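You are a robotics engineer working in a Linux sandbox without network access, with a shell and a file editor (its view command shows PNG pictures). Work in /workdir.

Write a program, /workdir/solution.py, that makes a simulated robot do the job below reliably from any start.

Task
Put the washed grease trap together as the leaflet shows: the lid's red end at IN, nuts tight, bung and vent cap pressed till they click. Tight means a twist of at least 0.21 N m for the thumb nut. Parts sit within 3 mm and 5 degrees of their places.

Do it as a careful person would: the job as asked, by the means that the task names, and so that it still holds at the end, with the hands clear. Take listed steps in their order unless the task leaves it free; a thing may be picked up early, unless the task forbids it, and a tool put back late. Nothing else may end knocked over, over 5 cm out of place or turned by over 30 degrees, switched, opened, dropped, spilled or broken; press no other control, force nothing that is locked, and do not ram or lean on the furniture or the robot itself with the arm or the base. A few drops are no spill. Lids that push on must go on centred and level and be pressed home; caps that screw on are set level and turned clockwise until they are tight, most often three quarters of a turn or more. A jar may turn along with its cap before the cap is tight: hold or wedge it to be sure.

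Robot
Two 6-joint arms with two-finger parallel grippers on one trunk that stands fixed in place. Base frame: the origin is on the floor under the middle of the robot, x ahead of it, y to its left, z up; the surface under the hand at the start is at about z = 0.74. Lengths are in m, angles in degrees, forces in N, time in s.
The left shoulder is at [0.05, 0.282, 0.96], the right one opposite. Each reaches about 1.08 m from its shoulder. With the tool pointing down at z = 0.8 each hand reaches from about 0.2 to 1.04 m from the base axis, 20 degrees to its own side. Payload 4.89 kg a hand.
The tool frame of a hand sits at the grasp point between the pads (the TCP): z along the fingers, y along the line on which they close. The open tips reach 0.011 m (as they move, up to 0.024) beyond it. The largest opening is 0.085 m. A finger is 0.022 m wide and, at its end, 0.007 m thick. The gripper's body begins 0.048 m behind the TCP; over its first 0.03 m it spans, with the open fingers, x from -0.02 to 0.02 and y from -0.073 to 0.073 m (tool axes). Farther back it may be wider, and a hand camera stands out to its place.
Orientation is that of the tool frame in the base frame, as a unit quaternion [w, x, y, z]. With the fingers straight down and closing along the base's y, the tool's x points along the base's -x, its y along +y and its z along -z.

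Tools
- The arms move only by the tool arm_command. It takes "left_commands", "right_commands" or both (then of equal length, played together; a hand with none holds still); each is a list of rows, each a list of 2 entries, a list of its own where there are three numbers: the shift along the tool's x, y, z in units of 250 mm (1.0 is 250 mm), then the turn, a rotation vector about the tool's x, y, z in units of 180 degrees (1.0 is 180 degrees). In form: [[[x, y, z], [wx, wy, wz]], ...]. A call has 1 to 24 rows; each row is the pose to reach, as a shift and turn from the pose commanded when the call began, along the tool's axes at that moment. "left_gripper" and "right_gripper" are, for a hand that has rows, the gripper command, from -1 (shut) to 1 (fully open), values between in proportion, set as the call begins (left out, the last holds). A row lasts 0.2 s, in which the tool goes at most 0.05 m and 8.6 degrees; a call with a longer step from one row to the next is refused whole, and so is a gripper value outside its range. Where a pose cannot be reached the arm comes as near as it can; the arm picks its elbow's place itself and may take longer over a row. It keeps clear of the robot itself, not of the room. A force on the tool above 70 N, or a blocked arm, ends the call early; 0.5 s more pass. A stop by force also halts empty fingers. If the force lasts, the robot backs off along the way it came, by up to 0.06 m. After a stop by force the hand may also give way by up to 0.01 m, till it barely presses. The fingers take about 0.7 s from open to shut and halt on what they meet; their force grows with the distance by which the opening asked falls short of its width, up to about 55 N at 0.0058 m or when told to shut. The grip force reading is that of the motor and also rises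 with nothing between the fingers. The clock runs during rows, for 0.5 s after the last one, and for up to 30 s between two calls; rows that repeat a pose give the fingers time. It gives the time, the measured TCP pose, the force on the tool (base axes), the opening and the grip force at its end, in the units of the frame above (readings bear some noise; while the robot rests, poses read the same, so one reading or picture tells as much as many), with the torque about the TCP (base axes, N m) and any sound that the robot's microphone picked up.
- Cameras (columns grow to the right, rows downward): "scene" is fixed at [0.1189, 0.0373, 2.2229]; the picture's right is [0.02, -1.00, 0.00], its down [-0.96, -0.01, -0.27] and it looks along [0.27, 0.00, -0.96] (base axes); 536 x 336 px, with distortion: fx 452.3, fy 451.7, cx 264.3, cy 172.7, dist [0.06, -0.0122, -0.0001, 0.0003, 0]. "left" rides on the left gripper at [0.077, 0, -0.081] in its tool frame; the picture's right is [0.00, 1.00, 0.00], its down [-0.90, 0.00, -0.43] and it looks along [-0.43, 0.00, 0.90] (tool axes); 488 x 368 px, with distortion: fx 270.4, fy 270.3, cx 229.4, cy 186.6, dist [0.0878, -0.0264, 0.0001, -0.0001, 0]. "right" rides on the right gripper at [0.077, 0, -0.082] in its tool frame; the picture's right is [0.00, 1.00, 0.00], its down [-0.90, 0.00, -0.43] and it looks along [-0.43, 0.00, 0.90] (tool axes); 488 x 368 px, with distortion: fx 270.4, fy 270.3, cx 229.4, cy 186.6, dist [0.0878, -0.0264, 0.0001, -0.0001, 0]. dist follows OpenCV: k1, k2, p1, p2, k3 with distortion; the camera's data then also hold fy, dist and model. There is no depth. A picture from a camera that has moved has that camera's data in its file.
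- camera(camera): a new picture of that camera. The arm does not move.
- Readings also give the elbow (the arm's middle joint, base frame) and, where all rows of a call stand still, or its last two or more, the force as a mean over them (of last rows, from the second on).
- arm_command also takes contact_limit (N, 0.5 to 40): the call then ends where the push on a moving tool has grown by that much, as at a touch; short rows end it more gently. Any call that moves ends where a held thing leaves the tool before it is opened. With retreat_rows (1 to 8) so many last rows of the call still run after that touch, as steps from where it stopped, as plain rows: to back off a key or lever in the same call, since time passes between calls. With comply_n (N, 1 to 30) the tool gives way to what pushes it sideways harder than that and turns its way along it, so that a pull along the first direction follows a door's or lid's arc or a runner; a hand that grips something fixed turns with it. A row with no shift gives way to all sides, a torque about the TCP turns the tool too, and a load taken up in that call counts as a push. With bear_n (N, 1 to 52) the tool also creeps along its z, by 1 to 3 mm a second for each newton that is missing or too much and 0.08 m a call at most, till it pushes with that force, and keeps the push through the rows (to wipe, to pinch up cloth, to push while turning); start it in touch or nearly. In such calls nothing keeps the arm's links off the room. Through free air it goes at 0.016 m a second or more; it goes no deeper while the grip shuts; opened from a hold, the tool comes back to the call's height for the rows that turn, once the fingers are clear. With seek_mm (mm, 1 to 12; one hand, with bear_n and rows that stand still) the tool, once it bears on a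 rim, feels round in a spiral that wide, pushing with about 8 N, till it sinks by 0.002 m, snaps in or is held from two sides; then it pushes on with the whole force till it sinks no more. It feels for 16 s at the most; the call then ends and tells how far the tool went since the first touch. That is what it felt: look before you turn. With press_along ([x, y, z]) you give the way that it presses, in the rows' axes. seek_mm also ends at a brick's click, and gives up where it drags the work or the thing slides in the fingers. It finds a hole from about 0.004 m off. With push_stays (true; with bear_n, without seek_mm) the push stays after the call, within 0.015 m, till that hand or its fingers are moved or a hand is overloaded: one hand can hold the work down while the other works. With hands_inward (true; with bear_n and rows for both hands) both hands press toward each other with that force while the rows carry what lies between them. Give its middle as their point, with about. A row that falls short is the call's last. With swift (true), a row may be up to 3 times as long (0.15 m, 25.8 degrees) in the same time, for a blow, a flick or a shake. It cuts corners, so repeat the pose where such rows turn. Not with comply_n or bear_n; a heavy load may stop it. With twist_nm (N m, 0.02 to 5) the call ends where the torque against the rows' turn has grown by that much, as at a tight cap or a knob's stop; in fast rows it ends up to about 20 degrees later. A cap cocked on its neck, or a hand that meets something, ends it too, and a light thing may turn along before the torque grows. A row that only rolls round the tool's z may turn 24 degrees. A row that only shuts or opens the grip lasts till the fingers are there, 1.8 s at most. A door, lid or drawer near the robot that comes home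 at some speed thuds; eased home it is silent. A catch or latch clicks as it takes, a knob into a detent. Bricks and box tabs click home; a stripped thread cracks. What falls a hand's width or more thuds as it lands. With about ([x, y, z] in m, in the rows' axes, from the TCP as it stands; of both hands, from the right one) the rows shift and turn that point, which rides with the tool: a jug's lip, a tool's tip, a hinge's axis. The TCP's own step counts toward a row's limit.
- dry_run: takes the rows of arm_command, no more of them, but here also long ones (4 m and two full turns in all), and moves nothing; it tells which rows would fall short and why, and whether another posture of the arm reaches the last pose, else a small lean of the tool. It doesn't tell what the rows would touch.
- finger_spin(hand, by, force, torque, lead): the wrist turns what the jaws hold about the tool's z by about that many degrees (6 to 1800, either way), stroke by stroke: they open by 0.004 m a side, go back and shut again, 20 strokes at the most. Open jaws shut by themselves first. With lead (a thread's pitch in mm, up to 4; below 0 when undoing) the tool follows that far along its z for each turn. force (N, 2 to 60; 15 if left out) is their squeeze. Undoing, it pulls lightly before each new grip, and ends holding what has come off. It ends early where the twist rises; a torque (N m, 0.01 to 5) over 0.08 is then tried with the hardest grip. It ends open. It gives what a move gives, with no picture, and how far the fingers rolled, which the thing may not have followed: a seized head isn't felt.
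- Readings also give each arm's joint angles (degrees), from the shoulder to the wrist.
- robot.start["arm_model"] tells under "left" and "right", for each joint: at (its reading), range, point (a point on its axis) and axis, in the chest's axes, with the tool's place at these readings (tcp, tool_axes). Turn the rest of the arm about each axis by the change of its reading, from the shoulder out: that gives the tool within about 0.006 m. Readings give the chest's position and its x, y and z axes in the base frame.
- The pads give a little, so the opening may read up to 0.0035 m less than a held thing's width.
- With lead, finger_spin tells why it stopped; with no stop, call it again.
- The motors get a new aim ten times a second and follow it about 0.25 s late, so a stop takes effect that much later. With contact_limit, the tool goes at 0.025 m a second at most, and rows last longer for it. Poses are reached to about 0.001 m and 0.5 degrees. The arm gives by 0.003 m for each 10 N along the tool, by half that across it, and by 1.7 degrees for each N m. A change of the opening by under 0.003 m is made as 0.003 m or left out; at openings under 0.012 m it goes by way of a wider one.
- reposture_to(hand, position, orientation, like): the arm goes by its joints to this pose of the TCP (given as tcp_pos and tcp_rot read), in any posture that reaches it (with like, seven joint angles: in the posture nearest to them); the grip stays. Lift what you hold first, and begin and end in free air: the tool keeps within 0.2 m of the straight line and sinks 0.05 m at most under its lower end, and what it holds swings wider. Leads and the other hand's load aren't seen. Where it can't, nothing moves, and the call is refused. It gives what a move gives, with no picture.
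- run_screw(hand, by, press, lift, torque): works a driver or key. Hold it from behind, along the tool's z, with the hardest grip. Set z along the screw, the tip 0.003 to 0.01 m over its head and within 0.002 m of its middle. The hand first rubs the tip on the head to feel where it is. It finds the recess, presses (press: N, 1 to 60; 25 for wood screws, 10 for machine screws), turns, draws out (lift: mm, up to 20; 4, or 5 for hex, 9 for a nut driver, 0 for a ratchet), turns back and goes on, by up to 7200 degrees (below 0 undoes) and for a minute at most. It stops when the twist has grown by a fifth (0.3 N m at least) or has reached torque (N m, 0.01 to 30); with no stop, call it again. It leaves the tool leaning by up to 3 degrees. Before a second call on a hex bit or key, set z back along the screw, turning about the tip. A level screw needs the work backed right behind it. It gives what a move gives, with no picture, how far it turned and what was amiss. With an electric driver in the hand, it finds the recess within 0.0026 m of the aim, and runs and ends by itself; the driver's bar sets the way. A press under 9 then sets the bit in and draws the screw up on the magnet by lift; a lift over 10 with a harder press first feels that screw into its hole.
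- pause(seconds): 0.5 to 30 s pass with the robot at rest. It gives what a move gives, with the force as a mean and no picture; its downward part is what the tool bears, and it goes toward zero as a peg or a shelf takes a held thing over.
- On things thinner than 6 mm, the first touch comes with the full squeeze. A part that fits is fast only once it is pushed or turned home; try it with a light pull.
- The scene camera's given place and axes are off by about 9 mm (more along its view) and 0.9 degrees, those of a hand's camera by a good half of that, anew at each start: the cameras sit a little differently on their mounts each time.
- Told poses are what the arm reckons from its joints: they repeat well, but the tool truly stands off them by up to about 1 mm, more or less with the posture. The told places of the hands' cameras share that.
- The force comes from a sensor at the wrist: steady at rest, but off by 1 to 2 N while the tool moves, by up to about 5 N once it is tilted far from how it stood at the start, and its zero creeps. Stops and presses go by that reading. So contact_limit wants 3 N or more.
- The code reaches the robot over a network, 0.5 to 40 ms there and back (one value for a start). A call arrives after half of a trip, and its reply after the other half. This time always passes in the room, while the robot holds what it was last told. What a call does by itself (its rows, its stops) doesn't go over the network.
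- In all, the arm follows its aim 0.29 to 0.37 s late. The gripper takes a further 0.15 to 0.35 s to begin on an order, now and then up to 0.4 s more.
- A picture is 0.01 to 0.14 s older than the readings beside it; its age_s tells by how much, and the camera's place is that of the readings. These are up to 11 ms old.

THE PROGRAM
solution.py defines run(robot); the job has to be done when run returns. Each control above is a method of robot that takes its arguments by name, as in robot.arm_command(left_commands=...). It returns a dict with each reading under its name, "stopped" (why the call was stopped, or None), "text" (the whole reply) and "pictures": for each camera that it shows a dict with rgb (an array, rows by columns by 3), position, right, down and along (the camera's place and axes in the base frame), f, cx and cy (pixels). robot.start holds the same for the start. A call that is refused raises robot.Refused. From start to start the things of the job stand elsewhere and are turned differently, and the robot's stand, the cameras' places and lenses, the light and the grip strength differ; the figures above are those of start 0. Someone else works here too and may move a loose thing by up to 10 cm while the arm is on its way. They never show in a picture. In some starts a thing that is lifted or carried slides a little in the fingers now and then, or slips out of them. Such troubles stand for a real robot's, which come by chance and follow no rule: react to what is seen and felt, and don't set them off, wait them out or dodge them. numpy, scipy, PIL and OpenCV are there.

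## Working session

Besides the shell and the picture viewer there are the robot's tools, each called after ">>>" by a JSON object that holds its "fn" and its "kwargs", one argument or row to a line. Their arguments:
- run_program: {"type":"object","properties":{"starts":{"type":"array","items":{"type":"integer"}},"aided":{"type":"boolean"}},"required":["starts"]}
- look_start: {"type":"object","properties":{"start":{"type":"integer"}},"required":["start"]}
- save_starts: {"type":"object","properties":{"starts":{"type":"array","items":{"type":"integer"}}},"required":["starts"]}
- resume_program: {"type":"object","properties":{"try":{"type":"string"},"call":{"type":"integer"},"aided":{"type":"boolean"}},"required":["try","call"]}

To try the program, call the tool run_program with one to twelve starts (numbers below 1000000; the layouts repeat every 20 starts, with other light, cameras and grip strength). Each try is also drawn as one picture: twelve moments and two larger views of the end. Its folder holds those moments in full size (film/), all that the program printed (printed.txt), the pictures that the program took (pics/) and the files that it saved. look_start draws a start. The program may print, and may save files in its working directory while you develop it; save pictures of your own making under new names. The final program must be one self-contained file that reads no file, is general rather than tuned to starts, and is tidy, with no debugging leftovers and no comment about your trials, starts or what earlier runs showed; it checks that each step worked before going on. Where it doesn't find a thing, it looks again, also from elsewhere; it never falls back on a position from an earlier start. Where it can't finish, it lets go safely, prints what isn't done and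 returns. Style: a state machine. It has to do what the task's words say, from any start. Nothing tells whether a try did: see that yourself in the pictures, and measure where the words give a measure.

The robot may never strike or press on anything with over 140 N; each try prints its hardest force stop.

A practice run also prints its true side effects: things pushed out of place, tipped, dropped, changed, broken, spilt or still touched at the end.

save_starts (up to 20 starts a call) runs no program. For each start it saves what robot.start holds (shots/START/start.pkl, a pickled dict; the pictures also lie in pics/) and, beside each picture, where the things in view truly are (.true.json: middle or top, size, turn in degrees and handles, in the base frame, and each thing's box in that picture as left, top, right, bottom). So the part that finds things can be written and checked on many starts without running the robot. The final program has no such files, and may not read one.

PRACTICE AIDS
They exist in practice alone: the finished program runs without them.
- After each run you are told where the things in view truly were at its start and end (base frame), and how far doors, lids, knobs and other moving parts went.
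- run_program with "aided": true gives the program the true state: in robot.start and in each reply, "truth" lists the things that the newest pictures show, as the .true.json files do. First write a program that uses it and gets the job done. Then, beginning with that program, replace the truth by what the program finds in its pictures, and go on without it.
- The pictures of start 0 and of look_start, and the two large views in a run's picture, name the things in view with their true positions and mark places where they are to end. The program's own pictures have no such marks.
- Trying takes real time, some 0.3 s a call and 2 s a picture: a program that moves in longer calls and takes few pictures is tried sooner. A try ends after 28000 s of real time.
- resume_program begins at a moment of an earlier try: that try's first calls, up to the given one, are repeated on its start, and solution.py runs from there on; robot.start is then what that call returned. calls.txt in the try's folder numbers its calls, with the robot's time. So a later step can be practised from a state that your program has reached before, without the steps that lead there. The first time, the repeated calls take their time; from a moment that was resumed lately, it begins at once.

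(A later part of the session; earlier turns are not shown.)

View /workdir/dev/a.png

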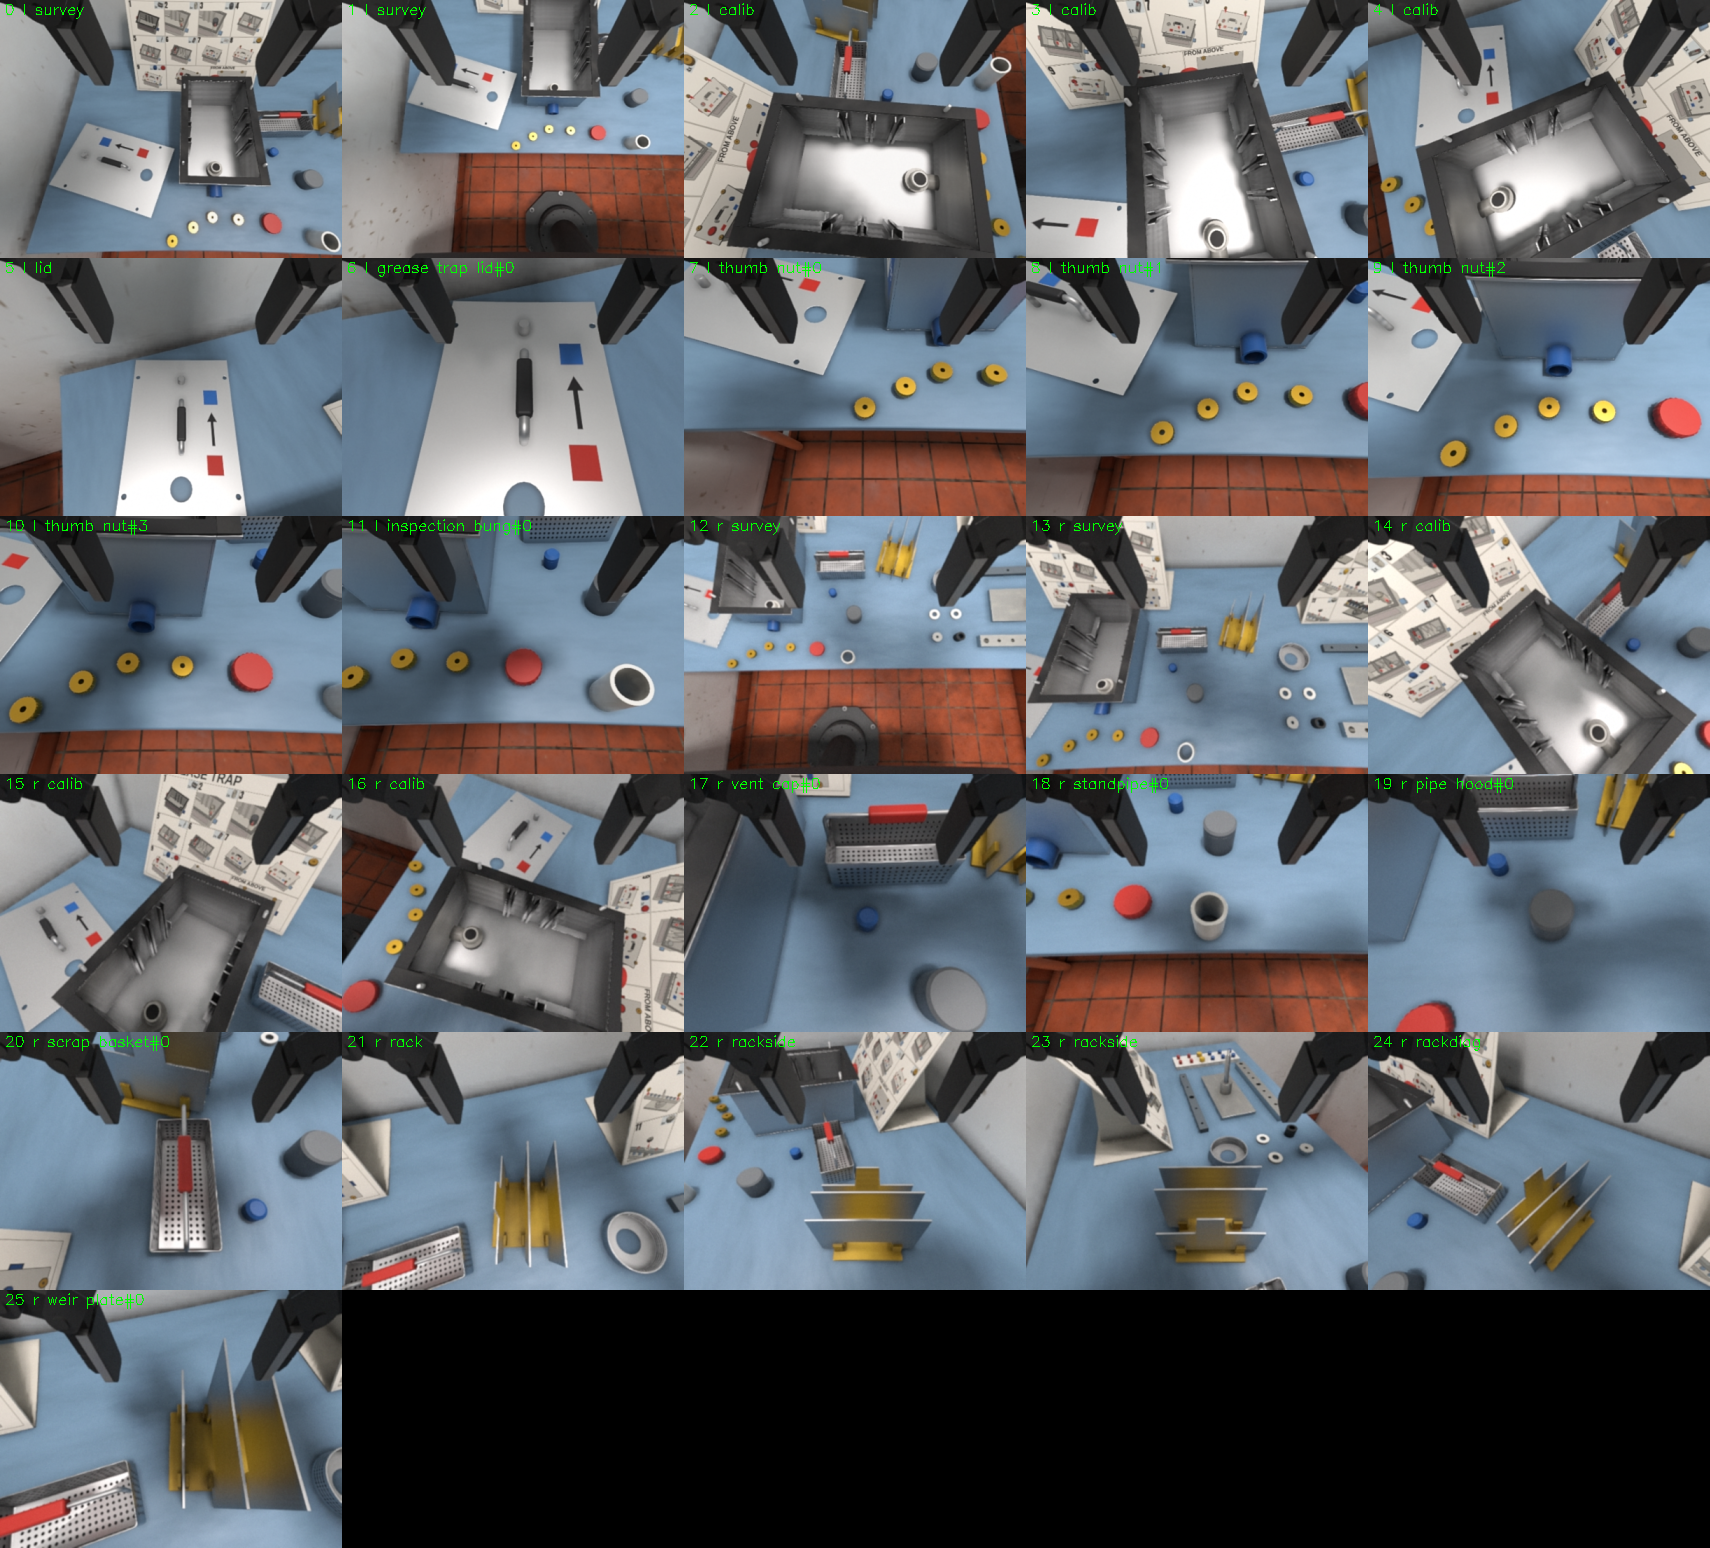

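>>> {"fn": "run_program", "kwargs": {
  "starts": [21,22,25,27,30,31,32,34,35,37],
  "aided": true
}}

```text
start 21: the program ran to its end; ended at 93 s after 56 calls; force stops 0; side effects: none; picture: runs/005_start21/film.png
truly, at the start (base frame, m): grease trap tank middle [0.569, 0.189, 0.819], turned -83.0 degrees; baffle plate middle [0.596, -0.213, 0.811], turned -96.0 degrees; weir plate middle [0.601, -0.171, 0.811], turned -96.0 degrees; baffle plate middle [0.592, -0.253, 0.811], turned -96.0 degrees; scrap basket middle [0.617, -0.062, 0.787], turned -103.0 degrees; standpipe middle [0.37, -0.221, 0.772], turned 21.0 degrees; pipe hood middle [0.461, -0.081, 0.764], turned -140.0 degrees; grease trap lid middle [0.485, 0.529, 0.764], turned -5.0 degrees; thumb nut middle [0.383, 0.366, 0.748], turned -16.0 degrees; thumb nut middle [0.395, 0.313, 0.748], turned 1.0 degrees; thumb nut middle [0.414, 0.202, 0.748], turned 89.0 degrees; thumb nut middle [0.322, 0.2, 0.748], turned -57.0 degrees; inspection bung middle [0.39, 0.062, 0.75], turned 80.0 degrees; vent cap middle [0.388, -0.109, 0.752], turned 30.0 degrees; baffle holder middle [0.596, -0.211, 0.758], turned -96.0 degrees; bearing ring middle [0.475, -0.33, 0.744], turned -90.0 degrees
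truly, at the end (base frame, m): grease trap tank middle [0.569, 0.189, 0.819], turned -83.0 degrees; baffle plate middle [0.596, -0.213, 0.811], turned -96.0 degrees; weir plate middle [0.601, -0.171, 0.811], turned -96.0 degrees; baffle plate middle [0.592, -0.253, 0.811], turned -96.0 degrees; scrap basket middle [0.617, -0.062, 0.787], turned -103.0 degrees; standpipe middle [0.37, -0.221, 0.772], turned 21.0 degrees; pipe hood middle [0.461, -0.081, 0.764], turned -140.0 degrees; grease trap lid middle [0.485, 0.529, 0.764], turned -5.0 degrees; thumb nut middle [0.383, 0.366, 0.748], turned -16.0 degrees; thumb nut middle [0.395, 0.313, 0.748], turned 1.0 degrees; thumb nut middle [0.414, 0.202, 0.748], turned 89.0 degrees; thumb nut middle [0.322, 0.2, 0.748], turned -57.0 degrees; inspection bung middle [0.39, 0.062, 0.75], turned 80.0 degrees; vent cap middle [0.388, -0.109, 0.752], turned 30.0 degrees; baffle holder middle [0.596, -0.211, 0.758], turned -96.0 degrees; filter cup middle [0.585, -0.37, 0.755], turned -90.0 degrees

start 22: the program ran to its end; ended at 96 s after 56 calls; force stops 0; side effects: none; picture: runs/005_start22/film.png
truly, at the start (base frame, m): grease trap tank middle [0.463, 0.074, 0.819], turned -93.0 degrees; baffle plate middle [0.498, -0.325, 0.811], turned -82.0 degrees; weir plate middle [0.492, -0.284, 0.811], turned -82.0 degrees; baffle plate middle [0.503, -0.365, 0.811], turned -82.0 degrees; scrap basket middle [0.513, -0.173, 0.787], turned -87.0 degrees; standpipe middle [0.285, -0.167, 0.772], turned 175.0 degrees; pipe hood middle [0.293, -0.31, 0.764], turned 164.0 degrees; grease trap lid middle [0.489, 0.389, 0.764], turned 175.0 degrees; thumb nut middle [0.279, 0.169, 0.748], turned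 76.0 degrees; thumb nut middle [0.22, 0.208, 0.748], turned 100.0 degrees; thumb nut middle [0.286, 0.106, 0.748], turned 158.0 degrees; thumb nut middle [0.253, 0.029, 0.748], turned 0.0 degrees; inspection bung middle [0.266, -0.03, 0.75], turned 16.0 degrees; vent cap middle [0.229, -0.147, 0.752], turned 173.0 degrees; baffle holder middle [0.497, -0.323, 0.758], turned -82.0 degrees; filter cup middle [0.485, -0.47, 0.755], turned -90.0 degrees
truly, at the end (base frame, m): grease trap tank middle [0.463, 0.074, 0.819], turned -93.0 degrees; baffle plate middle [0.498, -0.325, 0.811], turned -82.0 degrees; weir plate middle [0.492, -0.284, 0.811], turned -82.0 degrees; baffle plate middle [0.503, -0.365, 0.811], turned -82.0 degrees; scrap basket middle [0.513, -0.173, 0.787], turned -87.0 degrees; standpipe middle [0.285, -0.167, 0.772], turned 175.0 degrees; pipe hood middle [0.293, -0.31, 0.764], turned 164.0 degrees; grease trap lid middle [0.489, 0.389, 0.764], turned 175.0 degrees; thumb nut middle [0.279, 0.169, 0.748], turned 76.0 degrees; thumb nut middle [0.22, 0.208, 0.748], turned 100.0 degrees; thumb nut middle [0.286, 0.106, 0.748], turned 158.0 degrees; thumb nut middle [0.253, 0.029, 0.748], turned 0.0 degrees; inspection bung middle [0.266, -0.03, 0.75], turned 16.0 degrees; vent cap middle [0.229, -0.147, 0.752], turned 173.0 degrees; baffle holder middle [0.497, -0.323, 0.758], turned -82.0 degrees; filter cup middle [0.485, -0.47, 0.755], turned -90.0 degrees

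start 25: the program ran to its end; ended at 92 s after 56 calls; force stops 0; side effects: none; picture: runs/005_start25/film.png
truly, at the start (base frame, m): grease trap tank middle [0.523, 0.133, 0.819], turned -90.0 degrees; baffle plate middle [0.566, -0.252, 0.811], turned -122.0 degrees; weir plate middle [0.588, -0.216, 0.811], turned -122.0 degrees; baffle plate middle [0.544, -0.286, 0.811], turned -122.0 degrees; scrap basket middle [0.446, -0.09, 0.787], turned -92.0 degrees; standpipe middle [0.395, -0.242, 0.772], turned -1.0 degrees; pipe hood middle [0.322, -0.283, 0.764], turned -85.0 degrees; grease trap lid middle [0.534, 0.467, 0.764], turned 3.0 degrees; thumb nut middle [0.305, 0.298, 0.748], turned 167.0 degrees; thumb nut middle [0.354, 0.233, 0.748], turned 120.0 degrees; thumb nut middle [0.37, 0.175, 0.748], turned -120.0 degrees; thumb nut middle [0.377, 0.087, 0.748], turned 120.0 degrees; inspection bung middle [0.341, 0.008, 0.75], turned 93.0 degrees; vent cap middle [0.296, -0.119, 0.752], turned -12.0 degrees; grease trap leaflet middle [0.78, 0.121, 0.873], turned -89.0 degrees; baffle holder middle [0.567, -0.25, 0.758], turned -122.0 degrees
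truly, at the end (base frame, m): grease trap tank middle [0.523, 0.133, 0.819], turned -90.0 degrees; baffle plate middle [0.566, -0.252, 0.811], turned -122.0 degrees; weir plate middle [0.588, -0.216, 0.811], turned -122.0 degrees; baffle plate middle [0.544, -0.286, 0.811], turned -122.0 degrees; scrap basket middle [0.446, -0.09, 0.787], turned -92.0 degrees; standpipe middle [0.395, -0.242, 0.772], turned -1.0 degrees; pipe hood middle [0.322, -0.283, 0.764], turned -85.0 degrees; grease trap lid middle [0.534, 0.467, 0.764], turned 3.0 degrees; thumb nut middle [0.305, 0.298, 0.748], turned 167.0 degrees; thumb nut middle [0.354, 0.233, 0.748], turned 120.0 degrees; thumb nut middle [0.37, 0.175, 0.748], turned -120.0 degrees; thumb nut middle [0.377, 0.087, 0.748], turned 120.0 degrees; inspection bung middle [0.341, 0.008, 0.75], turned 93.0 degrees; vent cap middle [0.296, -0.119, 0.752], turned -12.0 degrees; baffle holder middle [0.567, -0.25, 0.758], turned -122.0 degrees; filter cup middle [0.535, -0.42, 0.755], turned -90.0 degrees

start 27: the program ran to its end; ended at 97 s after 56 calls; force stops 0; side effects: none; picture: runs/005_start27/film.png
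truly, at the start (base frame, m): grease trap tank middle [0.596, 0.164, 0.819], turned 5.0 degrees; baffle plate middle [0.589, -0.213, 0.811], turned -80.0 degrees; weir plate middle [0.582, -0.172, 0.811], turned -80.0 degrees; baffle plate middle [0.596, -0.252, 0.811], turned -80.0 degrees; scrap basket middle [0.664, -0.049, 0.787], turned -100.0 degrees; standpipe middle [0.45, -0.009, 0.772], turned -47.0 degrees; pipe hood middle [0.376, -0.202, 0.764], turned -171.0 degrees; grease trap lid middle [0.517, 0.509, 0.764], turned -172.0 degrees; thumb nut middle [0.464, 0.334, 0.748], turned 109.0 degrees; thumb nut middle [0.374, 0.276, 0.748], turned -27.0 degrees; thumb nut middle [0.342, 0.211, 0.748], turned -78.0 degrees; thumb nut middle [0.323, 0.15, 0.748], turned 141.0 degrees; inspection bung middle [0.349, 0.057, 0.75], turned 94.0 degrees; vent cap middle [0.329, -0.094, 0.752], turned -41.0 degrees; baffle holder middle [0.589, -0.211, 0.758], turned -80.0 degrees; bearing ring middle [0.475, -0.33, 0.744], turned -90.0 degrees
truly, at the end (base frame, m): grease trap tank middle [0.596, 0.164, 0.819], turned 5.0 degrees; baffle plate middle [0.589, -0.213, 0.811], turned -80.0 degrees; weir plate middle [0.582, -0.172, 0.811], turned -80.0 degrees; baffle plate middle [0.596, -0.252, 0.811], turned -80.0 degrees; scrap basket middle [0.664, -0.049, 0.787], turned -100.0 degrees; standpipe middle [0.45, -0.009, 0.772], turned -47.0 degrees; pipe hood middle [0.376, -0.202, 0.764], turned -171.0 degrees; grease trap lid middle [0.517, 0.509, 0.764], turned -172.0 degrees; thumb nut middle [0.464, 0.334, 0.748], turned 109.0 degrees; thumb nut middle [0.374, 0.276, 0.748], turned -27.0 degrees; thumb nut middle [0.342, 0.211, 0.748], turned -78.0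 degrees; thumb nut middle [0.323, 0.15, 0.748], turned 141.0 degrees; inspection bung middle [0.349, 0.057, 0.75], turned 94.0 degrees; vent cap middle [0.329, -0.094, 0.752], turned -41.0 degrees; baffle holder middle [0.589, -0.211, 0.758], turned -80.0 degrees; filter cup middle [0.585, -0.37, 0.755], turned -90.0 degrees

start 30: the program ran to its end; ended at 96 s after 56 calls; force stops 0; side effects: none; picture: runs/005_start30/film.png
truly, at the start (base frame, m): grease trap tank middle [0.677, 0.131, 0.819], turned -88.0 degrees; baffle plate middle [0.79, -0.248, 0.811], turned -97.0 degrees; weir plate middle [0.794, -0.207, 0.811], turned -97.0 degrees; baffle plate middle [0.785, -0.288, 0.811], turned -97.0 degrees; scrap basket middle [0.611, -0.133, 0.787], turned -64.0 degrees; standpipe middle [0.54, -0.289, 0.772], turned 38.0 degrees; pipe hood middle [0.459, -0.111, 0.764], turned 108.0 degrees; grease trap lid middle [0.674, 0.451, 0.764], turned -5.0 degrees; thumb nut middle [0.429, 0.332, 0.748], turned -21.0 degrees; thumb nut middle [0.531, 0.256, 0.748], turned 34.0 degrees; thumb nut middle [0.471, 0.276, 0.748], turned 60.0 degrees; thumb nut middle [0.444, 0.2, 0.748], turned -59.0 degrees; inspection bung middle [0.514, 0.179, 0.75], turned -168.0 degrees; vent cap middle [0.47, -0.011, 0.752], turned -128.0 degrees; knurled nut middle [0.495, -0.38, 0.749], turned 90.0 degrees; bearing ring middle [0.575, -0.38, 0.744], turned -90.0 degrees
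truly, at the end (base frame, m): grease trap tank middle [0.677, 0.131, 0.819], turned -88.0 degrees; baffle plate middle [0.79, -0.248, 0.811], turned -97.0 degrees; weir plate middle [0.794, -0.207, 0.811], turned -97.0 degrees; baffle plate middle [0.785, -0.288, 0.811], turned -97.0 degrees; scrap basket middle [0.611, -0.133, 0.787], turned -64.0 degrees; standpipe middle [0.54, -0.289, 0.772], turned 38.0 degrees; pipe hood middle [0.459, -0.111, 0.764], turned 108.0 degrees; grease trap lid middle [0.674, 0.451, 0.764], turned -5.0 degrees; thumb nut middle [0.429, 0.332, 0.748], turned -21.0 degrees; thumb nut middle [0.531, 0.256, 0.748], turned 34.0 degrees; thumb nut middle [0.471, 0.276, 0.748], turned 60.0 degrees; thumb nut middle [0.444, 0.2, 0.748], turned -59.0 degrees; inspection bung middle [0.514, 0.179, 0.75], turned -168.0 degrees; vent cap middle [0.47, -0.011, 0.752], turned -128.0 degrees; baffle holder middle [0.79, -0.246, 0.758], turned -97.0 degrees; filter cup middle [0.685, -0.42, 0.755], turned -90.0 degrees

start 31: the program ran to its end; ended at 97 s after 56 calls; force stops 0; side effects: none; picture: runs/005_start31/film.png
truly, at the start (base frame, m): grease trap tank middle [0.599, 0.085, 0.819], turned 85.0 degrees; baffle plate middle [0.468, -0.323, 0.811], turned -97.0 degrees; weir plate middle [0.473, -0.281, 0.811], turned -97.0 degrees; baffle plate middle [0.463, -0.362, 0.811], turned -97.0 degrees; scrap basket middle [0.64, -0.187, 0.787], turned -90.0 degrees; standpipe middle [0.331, -0.274, 0.772], turned -158.0 degrees; pipe hood middle [0.455, -0.207, 0.764], turned -90.0 degrees; grease trap lid middle [0.498, 0.432, 0.764], turned 3.0 degrees; thumb nut middle [0.33, 0.148, 0.748], turned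 161.0 degrees; thumb nut middle [0.404, 0.2, 0.748], turned 163.0 degrees; thumb nut middle [0.413, 0.114, 0.748], turned 151.0 degrees; thumb nut middle [0.379, 0.038, 0.748], turned 175.0 degrees; inspection bung middle [0.43, -0.039, 0.75], turned -166.0 degrees; vent cap middle [0.427, -0.109, 0.752], turned 29.0 degrees; filter cup middle [0.585, -0.47, 0.755], turned -90.0 degrees; baffle holder middle [0.468, -0.321, 0.758], turned -97.0 degrees
truly, at the end (base frame, m): grease trap tank middle [0.599, 0.085, 0.819], turned 85.0 degrees; baffle plate middle [0.468, -0.323, 0.811], turned -97.0 degrees; weir plate middle [0.473, -0.281, 0.811], turned -97.0 degrees; baffle plate middle [0.463, -0.362, 0.811], turned -97.0 degrees; scrap basket middle [0.64, -0.187, 0.787], turned -90.0 degrees; standpipe middle [0.331, -0.274, 0.772], turned -158.0 degrees; pipe hood middle [0.455, -0.207, 0.764], turned -90.0 degrees; grease trap lid middle [0.498, 0.432, 0.764], turned 3.0 degrees; thumb nut middle [0.33, 0.148, 0.748], turned 161.0 degrees; thumb nut middle [0.404, 0.2, 0.748], turned 163.0 degrees; thumb nut middle [0.413, 0.114, 0.748], turned 151.0 degrees; thumb nut middle [0.379, 0.038, 0.748], turned 175.0 degrees; inspection bung middle [0.43, -0.039, 0.75], turned -166.0 degrees; vent cap middle [0.427, -0.109, 0.752], turned 29.0 degrees; baffle holder middle [0.468, -0.321, 0.758], turned -97.0 degrees; bearing ring middle [0.475, -0.43, 0.744], turned -90.0 degrees

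start 32: the program ran to its end; ended at 95 s after 56 calls; force stops 0; side effects: none; picture: runs/005_start32/film.png
truly, at the start (base frame, m): grease trap tank middle [0.672, 0.301, 0.819], turned -86.0 degrees; baffle plate middle [0.579, -0.086, 0.811], turned -96.0 degrees; weir plate middle [0.584, -0.044, 0.811], turned -96.0 degrees; baffle plate middle [0.575, -0.126, 0.811], turned -96.0 degrees; scrap basket middle [0.581, 0.063, 0.787], turned 91.0 degrees; standpipe middle [0.417, -0.125, 0.772], turned -140.0 degrees; pipe hood middle [0.441, 0.026, 0.764], turned 113.0 degrees; grease trap lid middle [0.623, 0.611, 0.764], turned -3.0 degrees; thumb nut middle [0.398, 0.445, 0.748], turned -108.0 degrees; thumb nut middle [0.486, 0.4, 0.748], turned 61.0 degrees; thumb nut middle [0.522, 0.211, 0.748], turned -179.0 degrees; thumb nut middle [0.496, 0.326, 0.748], turned -157.0 degrees; inspection bung middle [0.431, 0.296, 0.75], turned 102.0 degrees; vent cap middle [0.393, 0.111, 0.752], turned -56.0 degrees; baffle holder middle [0.58, -0.084, 0.758], turned -96.0 degrees; knurled nut middle [0.445, -0.23, 0.749], turned 90.0 degrees
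truly, at the end (base frame, m): grease trap tank middle [0.672, 0.301, 0.819], turned -86.0 degrees; baffle plate middle [0.579, -0.086, 0.811], turned -96.0 degrees; weir plate middle [0.584, -0.044, 0.811], turned -96.0 degrees; baffle plate middle [0.575, -0.126, 0.811], turned -96.0 degrees; scrap basket middle [0.581, 0.063, 0.787], turned 91.0 degrees; standpipe middle [0.417, -0.125, 0.772], turned -140.0 degrees; pipe hood middle [0.441, 0.026, 0.764], turned 113.0 degrees; grease trap lid middle [0.623, 0.611, 0.764], turned -3.0 degrees; thumb nut middle [0.398, 0.445, 0.748], turned -108.0 degrees; thumb nut middle [0.486, 0.4, 0.748], turned 61.0 degrees; thumb nut middle [0.522, 0.211, 0.748], turned -179.0 degrees; thumb nut middle [0.496, 0.326, 0.748], turned -157.0 degrees; inspection bung middle [0.431, 0.296, 0.75], turned 102.0 degrees; vent cap middle [0.393, 0.111, 0.752], turned -56.0 degrees; baffle holder middle [0.58, -0.084, 0.758], turned -96.0 degrees; bearing ring middle [0.525, -0.23, 0.744], turned -90.0 degrees
short calib 0.003128498819859699 0.0853
right_grasp_force: 0.1
right_joint angles: [41.6, 55.5, 0.0, 20.4, 91.1, 89.8, 0.0]
right_elbow: [0.3171, -0.1819, 1.2009]
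right joints allow a turn about the tool's z of: [170.0, -170.0]
chest position: [0.0002, -0.0002, 0.9599]
chest axes: [[1.0, 0.0, 0.0], [0.0, 1.0, 0.0], [0.0, 0.0, 1.0]]
short rackdiag 0.0030007419525440626 0853
right_grasp_force: 0.1
right_joint angles: [18.4, 8.6, 0.0, 97.1, 115.0, 86.6, -20.5]
right_elbow: [0.1182, -0.3932, 1.3802]
right joints allow a turn about the tool's z of: [190.0, -150.0]
chest position: [0.0002, -0.0002, 0.9599]
chest axes: [[1.0, 0.0, 0.0], [0.0, 1.0, 0.0], [0.0, 0.0, 1.0]]

start 34: the program ran to its end; ended at 94 s after 56 calls; force stops 0; side effects: none; picture: runs/005_start34/film.png
truly, at the start (base frame, m): grease trap tank middle [0.496, 0.183, 0.819], turned -91.0 degrees; baffle plate middle [0.547, -0.231, 0.811], turned -67.0 degrees; weir plate middle [0.531, -0.192, 0.811], turned -67.0 degrees; baffle plate middle [0.563, -0.268, 0.811], turned -67.0 degrees; scrap basket middle [0.548, -0.072, 0.787], turned -107.0 degrees; standpipe middle [0.414, -0.063, 0.772], turned -61.0 degrees; pipe hood middle [0.355, -0.151, 0.764], turned -169.0 degrees; grease trap lid middle [0.501, 0.517, 0.764], turned 6.0 degrees; thumb nut middle [0.349, 0.356, 0.748], turned -78.0 degrees; thumb nut middle [0.354, 0.296, 0.748], turned 74.0 degrees; thumb nut middle [0.341, 0.207, 0.748], turned -163.0 degrees; thumb nut middle [0.28, 0.164, 0.748], turned 102.0 degrees; inspection bung middle [0.33, 0.079, 0.75], turned 99.0 degrees; vent cap middle [0.296, -0.062, 0.752], turned 133.0 degrees; grease trap leaflet middle [0.765, 0.133, 0.873], turned -87.0 degrees; baffle holder middle [0.546, -0.229, 0.758], turned -67.0 degrees
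truly, at the end (base frame, m): grease trap tank middle [0.496, 0.183, 0.819], turned -91.0 degrees; baffle plate middle [0.547, -0.231, 0.811], turned -67.0 degrees; weir plate middle [0.531, -0.192, 0.811], turned -67.0 degrees; baffle plate middle [0.563, -0.268, 0.811], turned -67.0 degrees; scrap basket middle [0.548, -0.072, 0.787], turned -107.0 degrees; standpipe middle [0.414, -0.063, 0.772], turned -61.0 degrees; pipe hood middle [0.355, -0.151, 0.764], turned -169.0 degrees; grease trap lid middle [0.501, 0.517, 0.764], turned 6.0 degrees; thumb nut middle [0.349, 0.356, 0.748], turned -78.0 degrees; thumb nut middle [0.354, 0.296, 0.748], turned 74.0 degrees; thumb nut middle [0.341, 0.207, 0.748], turned -163.0 degrees; thumb nut middle [0.28, 0.164, 0.748], turned 102.0 degrees; inspection bung middle [0.33, 0.079, 0.75], turned 99.0 degrees; vent cap middle [0.296, -0.062, 0.752], turned 133.0 degrees; baffle holder middle [0.546, -0.229, 0.758], turned -67.0 degrees; filter cup middle [0.535, -0.37, 0.755], turned -90.0 degrees

start 35: the program ran to its end; ended at 96 s after 56 calls; force stops 0; side effects: none; picture: runs/005_start35/film.png
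truly, at the start (base frame, m): grease trap tank middle [0.632, 0.298, 0.819], turned 55.0 degrees; baffle plate middle [0.685, -0.148, 0.811], turned -82.0 degrees; weir plate middle [0.68, -0.107, 0.811], turned -82.0 degrees; baffle plate middle [0.691, -0.188, 0.811], turned -82.0 degrees; scrap basket middle [0.581, 0.011, 0.787], turned 110.0 degrees; standpipe middle [0.403, -0.065, 0.772], turned -134.0 degrees; pipe hood middle [0.526, -0.157, 0.764], turned -7.0 degrees; grease trap lid middle [0.573, 0.621, 0.764], turned -2.0 degrees; thumb nut middle [0.406, 0.418, 0.748], turned -119.0 degrees; thumb nut middle [0.406, 0.331, 0.748], turned -45.0 degrees; thumb nut middle [0.395, 0.266, 0.748], turned 3.0 degrees; thumb nut middle [0.386, 0.207, 0.748], turned 57.0 degrees; inspection bung middle [0.405, 0.137, 0.75], turned 87.0 degrees; vent cap middle [0.379, 0.078, 0.752], turned -30.0 degrees; baffle holder middle [0.685, -0.146, 0.758], turned -82.0 degrees; bearing ring middle [0.525, -0.28, 0.744], turned -90.0 degrees
truly, at the end (base frame, m): grease trap tank middle [0.632, 0.298, 0.819], turned 55.0 degrees; baffle plate middle [0.685, -0.148, 0.811], turned -82.0 degrees; weir plate middle [0.68, -0.107, 0.811], turned -82.0 degrees; baffle plate middle [0.691, -0.188, 0.811], turned -82.0 degrees; scrap basket middle [0.581, 0.011, 0.787], turned 110.0 degrees; standpipe middle [0.403, -0.065, 0.772], turned -134.0 degrees; pipe hood middle [0.526, -0.157, 0.764], turned -7.0 degrees; grease trap lid middle [0.573, 0.621, 0.764], turned -2.0 degrees; thumb nut middle [0.406, 0.331, 0.748], turned -45.0 degrees; thumb nut middle [0.395, 0.266, 0.748], turned 3.0 degrees; thumb nut middle [0.386, 0.207, 0.748], turned 57.0 degrees;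 inspection bung middle [0.405, 0.137, 0.75], turned 87.0 degrees; vent cap middle [0.379, 0.078, 0.752], turned -30.0 degrees; baffle holder middle [0.685, -0.146, 0.758], turned -82.0 degrees; filter cup middle [0.635, -0.32, 0.755], turned -90.0 degrees; bearing ring middle [0.525, -0.28, 0.744], turned -90.0 degrees

start 37: the program ran to its end; ended at 96 s after 56 calls; force stops 0; side effects: none; picture: runs/005_start37/film.png
truly, at the start (base frame, m): grease trap tank middle [0.659, 0.246, 0.819], turned -94.0 degrees; baffle plate middle [0.752, -0.15, 0.811], turned -69.0 degrees; weir plate middle [0.737, -0.11, 0.811], turned -69.0 degrees; baffle plate middle [0.766, -0.187, 0.811], turned -69.0 degrees; scrap basket middle [0.582, -0.017, 0.787], turned -91.0 degrees; standpipe middle [0.448, -0.043, 0.772], turned -119.0 degrees; pipe hood middle [0.483, -0.179, 0.764], turned 94.0 degrees; grease trap lid middle [0.64, 0.589, 0.764], turned -1.0 degrees; thumb nut middle [0.486, 0.38, 0.748], turned 53.0 degrees; thumb nut middle [0.501, 0.317, 0.748], turned 78.0 degrees; thumb nut middle [0.439, 0.26, 0.748], turned 61.0 degrees; thumb nut middle [0.509, 0.225, 0.748], turned 104.0 degrees; inspection bung middle [0.481, 0.149, 0.75], turned -63.0 degrees; vent cap middle [0.487, 0.056, 0.752], turned 146.0 degrees; baffle holder middle [0.751, -0.148, 0.758], turned -69.0 degrees; bearing ring middle [0.575, -0.28, 0.744], turned -90.0 degrees
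truly, at the end (base frame, m): grease trap tank middle [0.659, 0.246, 0.819], turned -94.0 degrees; baffle plate middle [0.752, -0.15, 0.811], turned -69.0 degrees; weir plate middle [0.737, -0.11, 0.811], turned -69.0 degrees; baffle plate middle [0.766, -0.187, 0.811], turned -69.0 degrees; scrap basket middle [0.582, -0.017, 0.787], turned -91.0 degrees; standpipe middle [0.448, -0.043, 0.772], turned -119.0 degrees; pipe hood middle [0.483, -0.179, 0.764], turned 94.0 degrees; grease trap lid middle [0.64, 0.589, 0.764], turned -1.0 degrees; thumb nut middle [0.486, 0.38, 0.748], turned 53.0 degrees; thumb nut middle [0.501, 0.317, 0.748], turned 78.0 degrees; thumb nut middle [0.439, 0.26, 0.748], turned 61.0 degrees; thumb nut middle [0.509, 0.225, 0.748], turned 104.0 degrees; inspection bung middle [0.481, 0.149, 0.75], turned -63.0 degrees; vent cap middle [0.487, 0.056, 0.752], turned 146.0 degrees; baffle holder middle [0.751, -0.148, 0.758], turned -69.0 degrees; filter cup middle [0.685, -0.32, 0.755], turned -90.0 degrees
```

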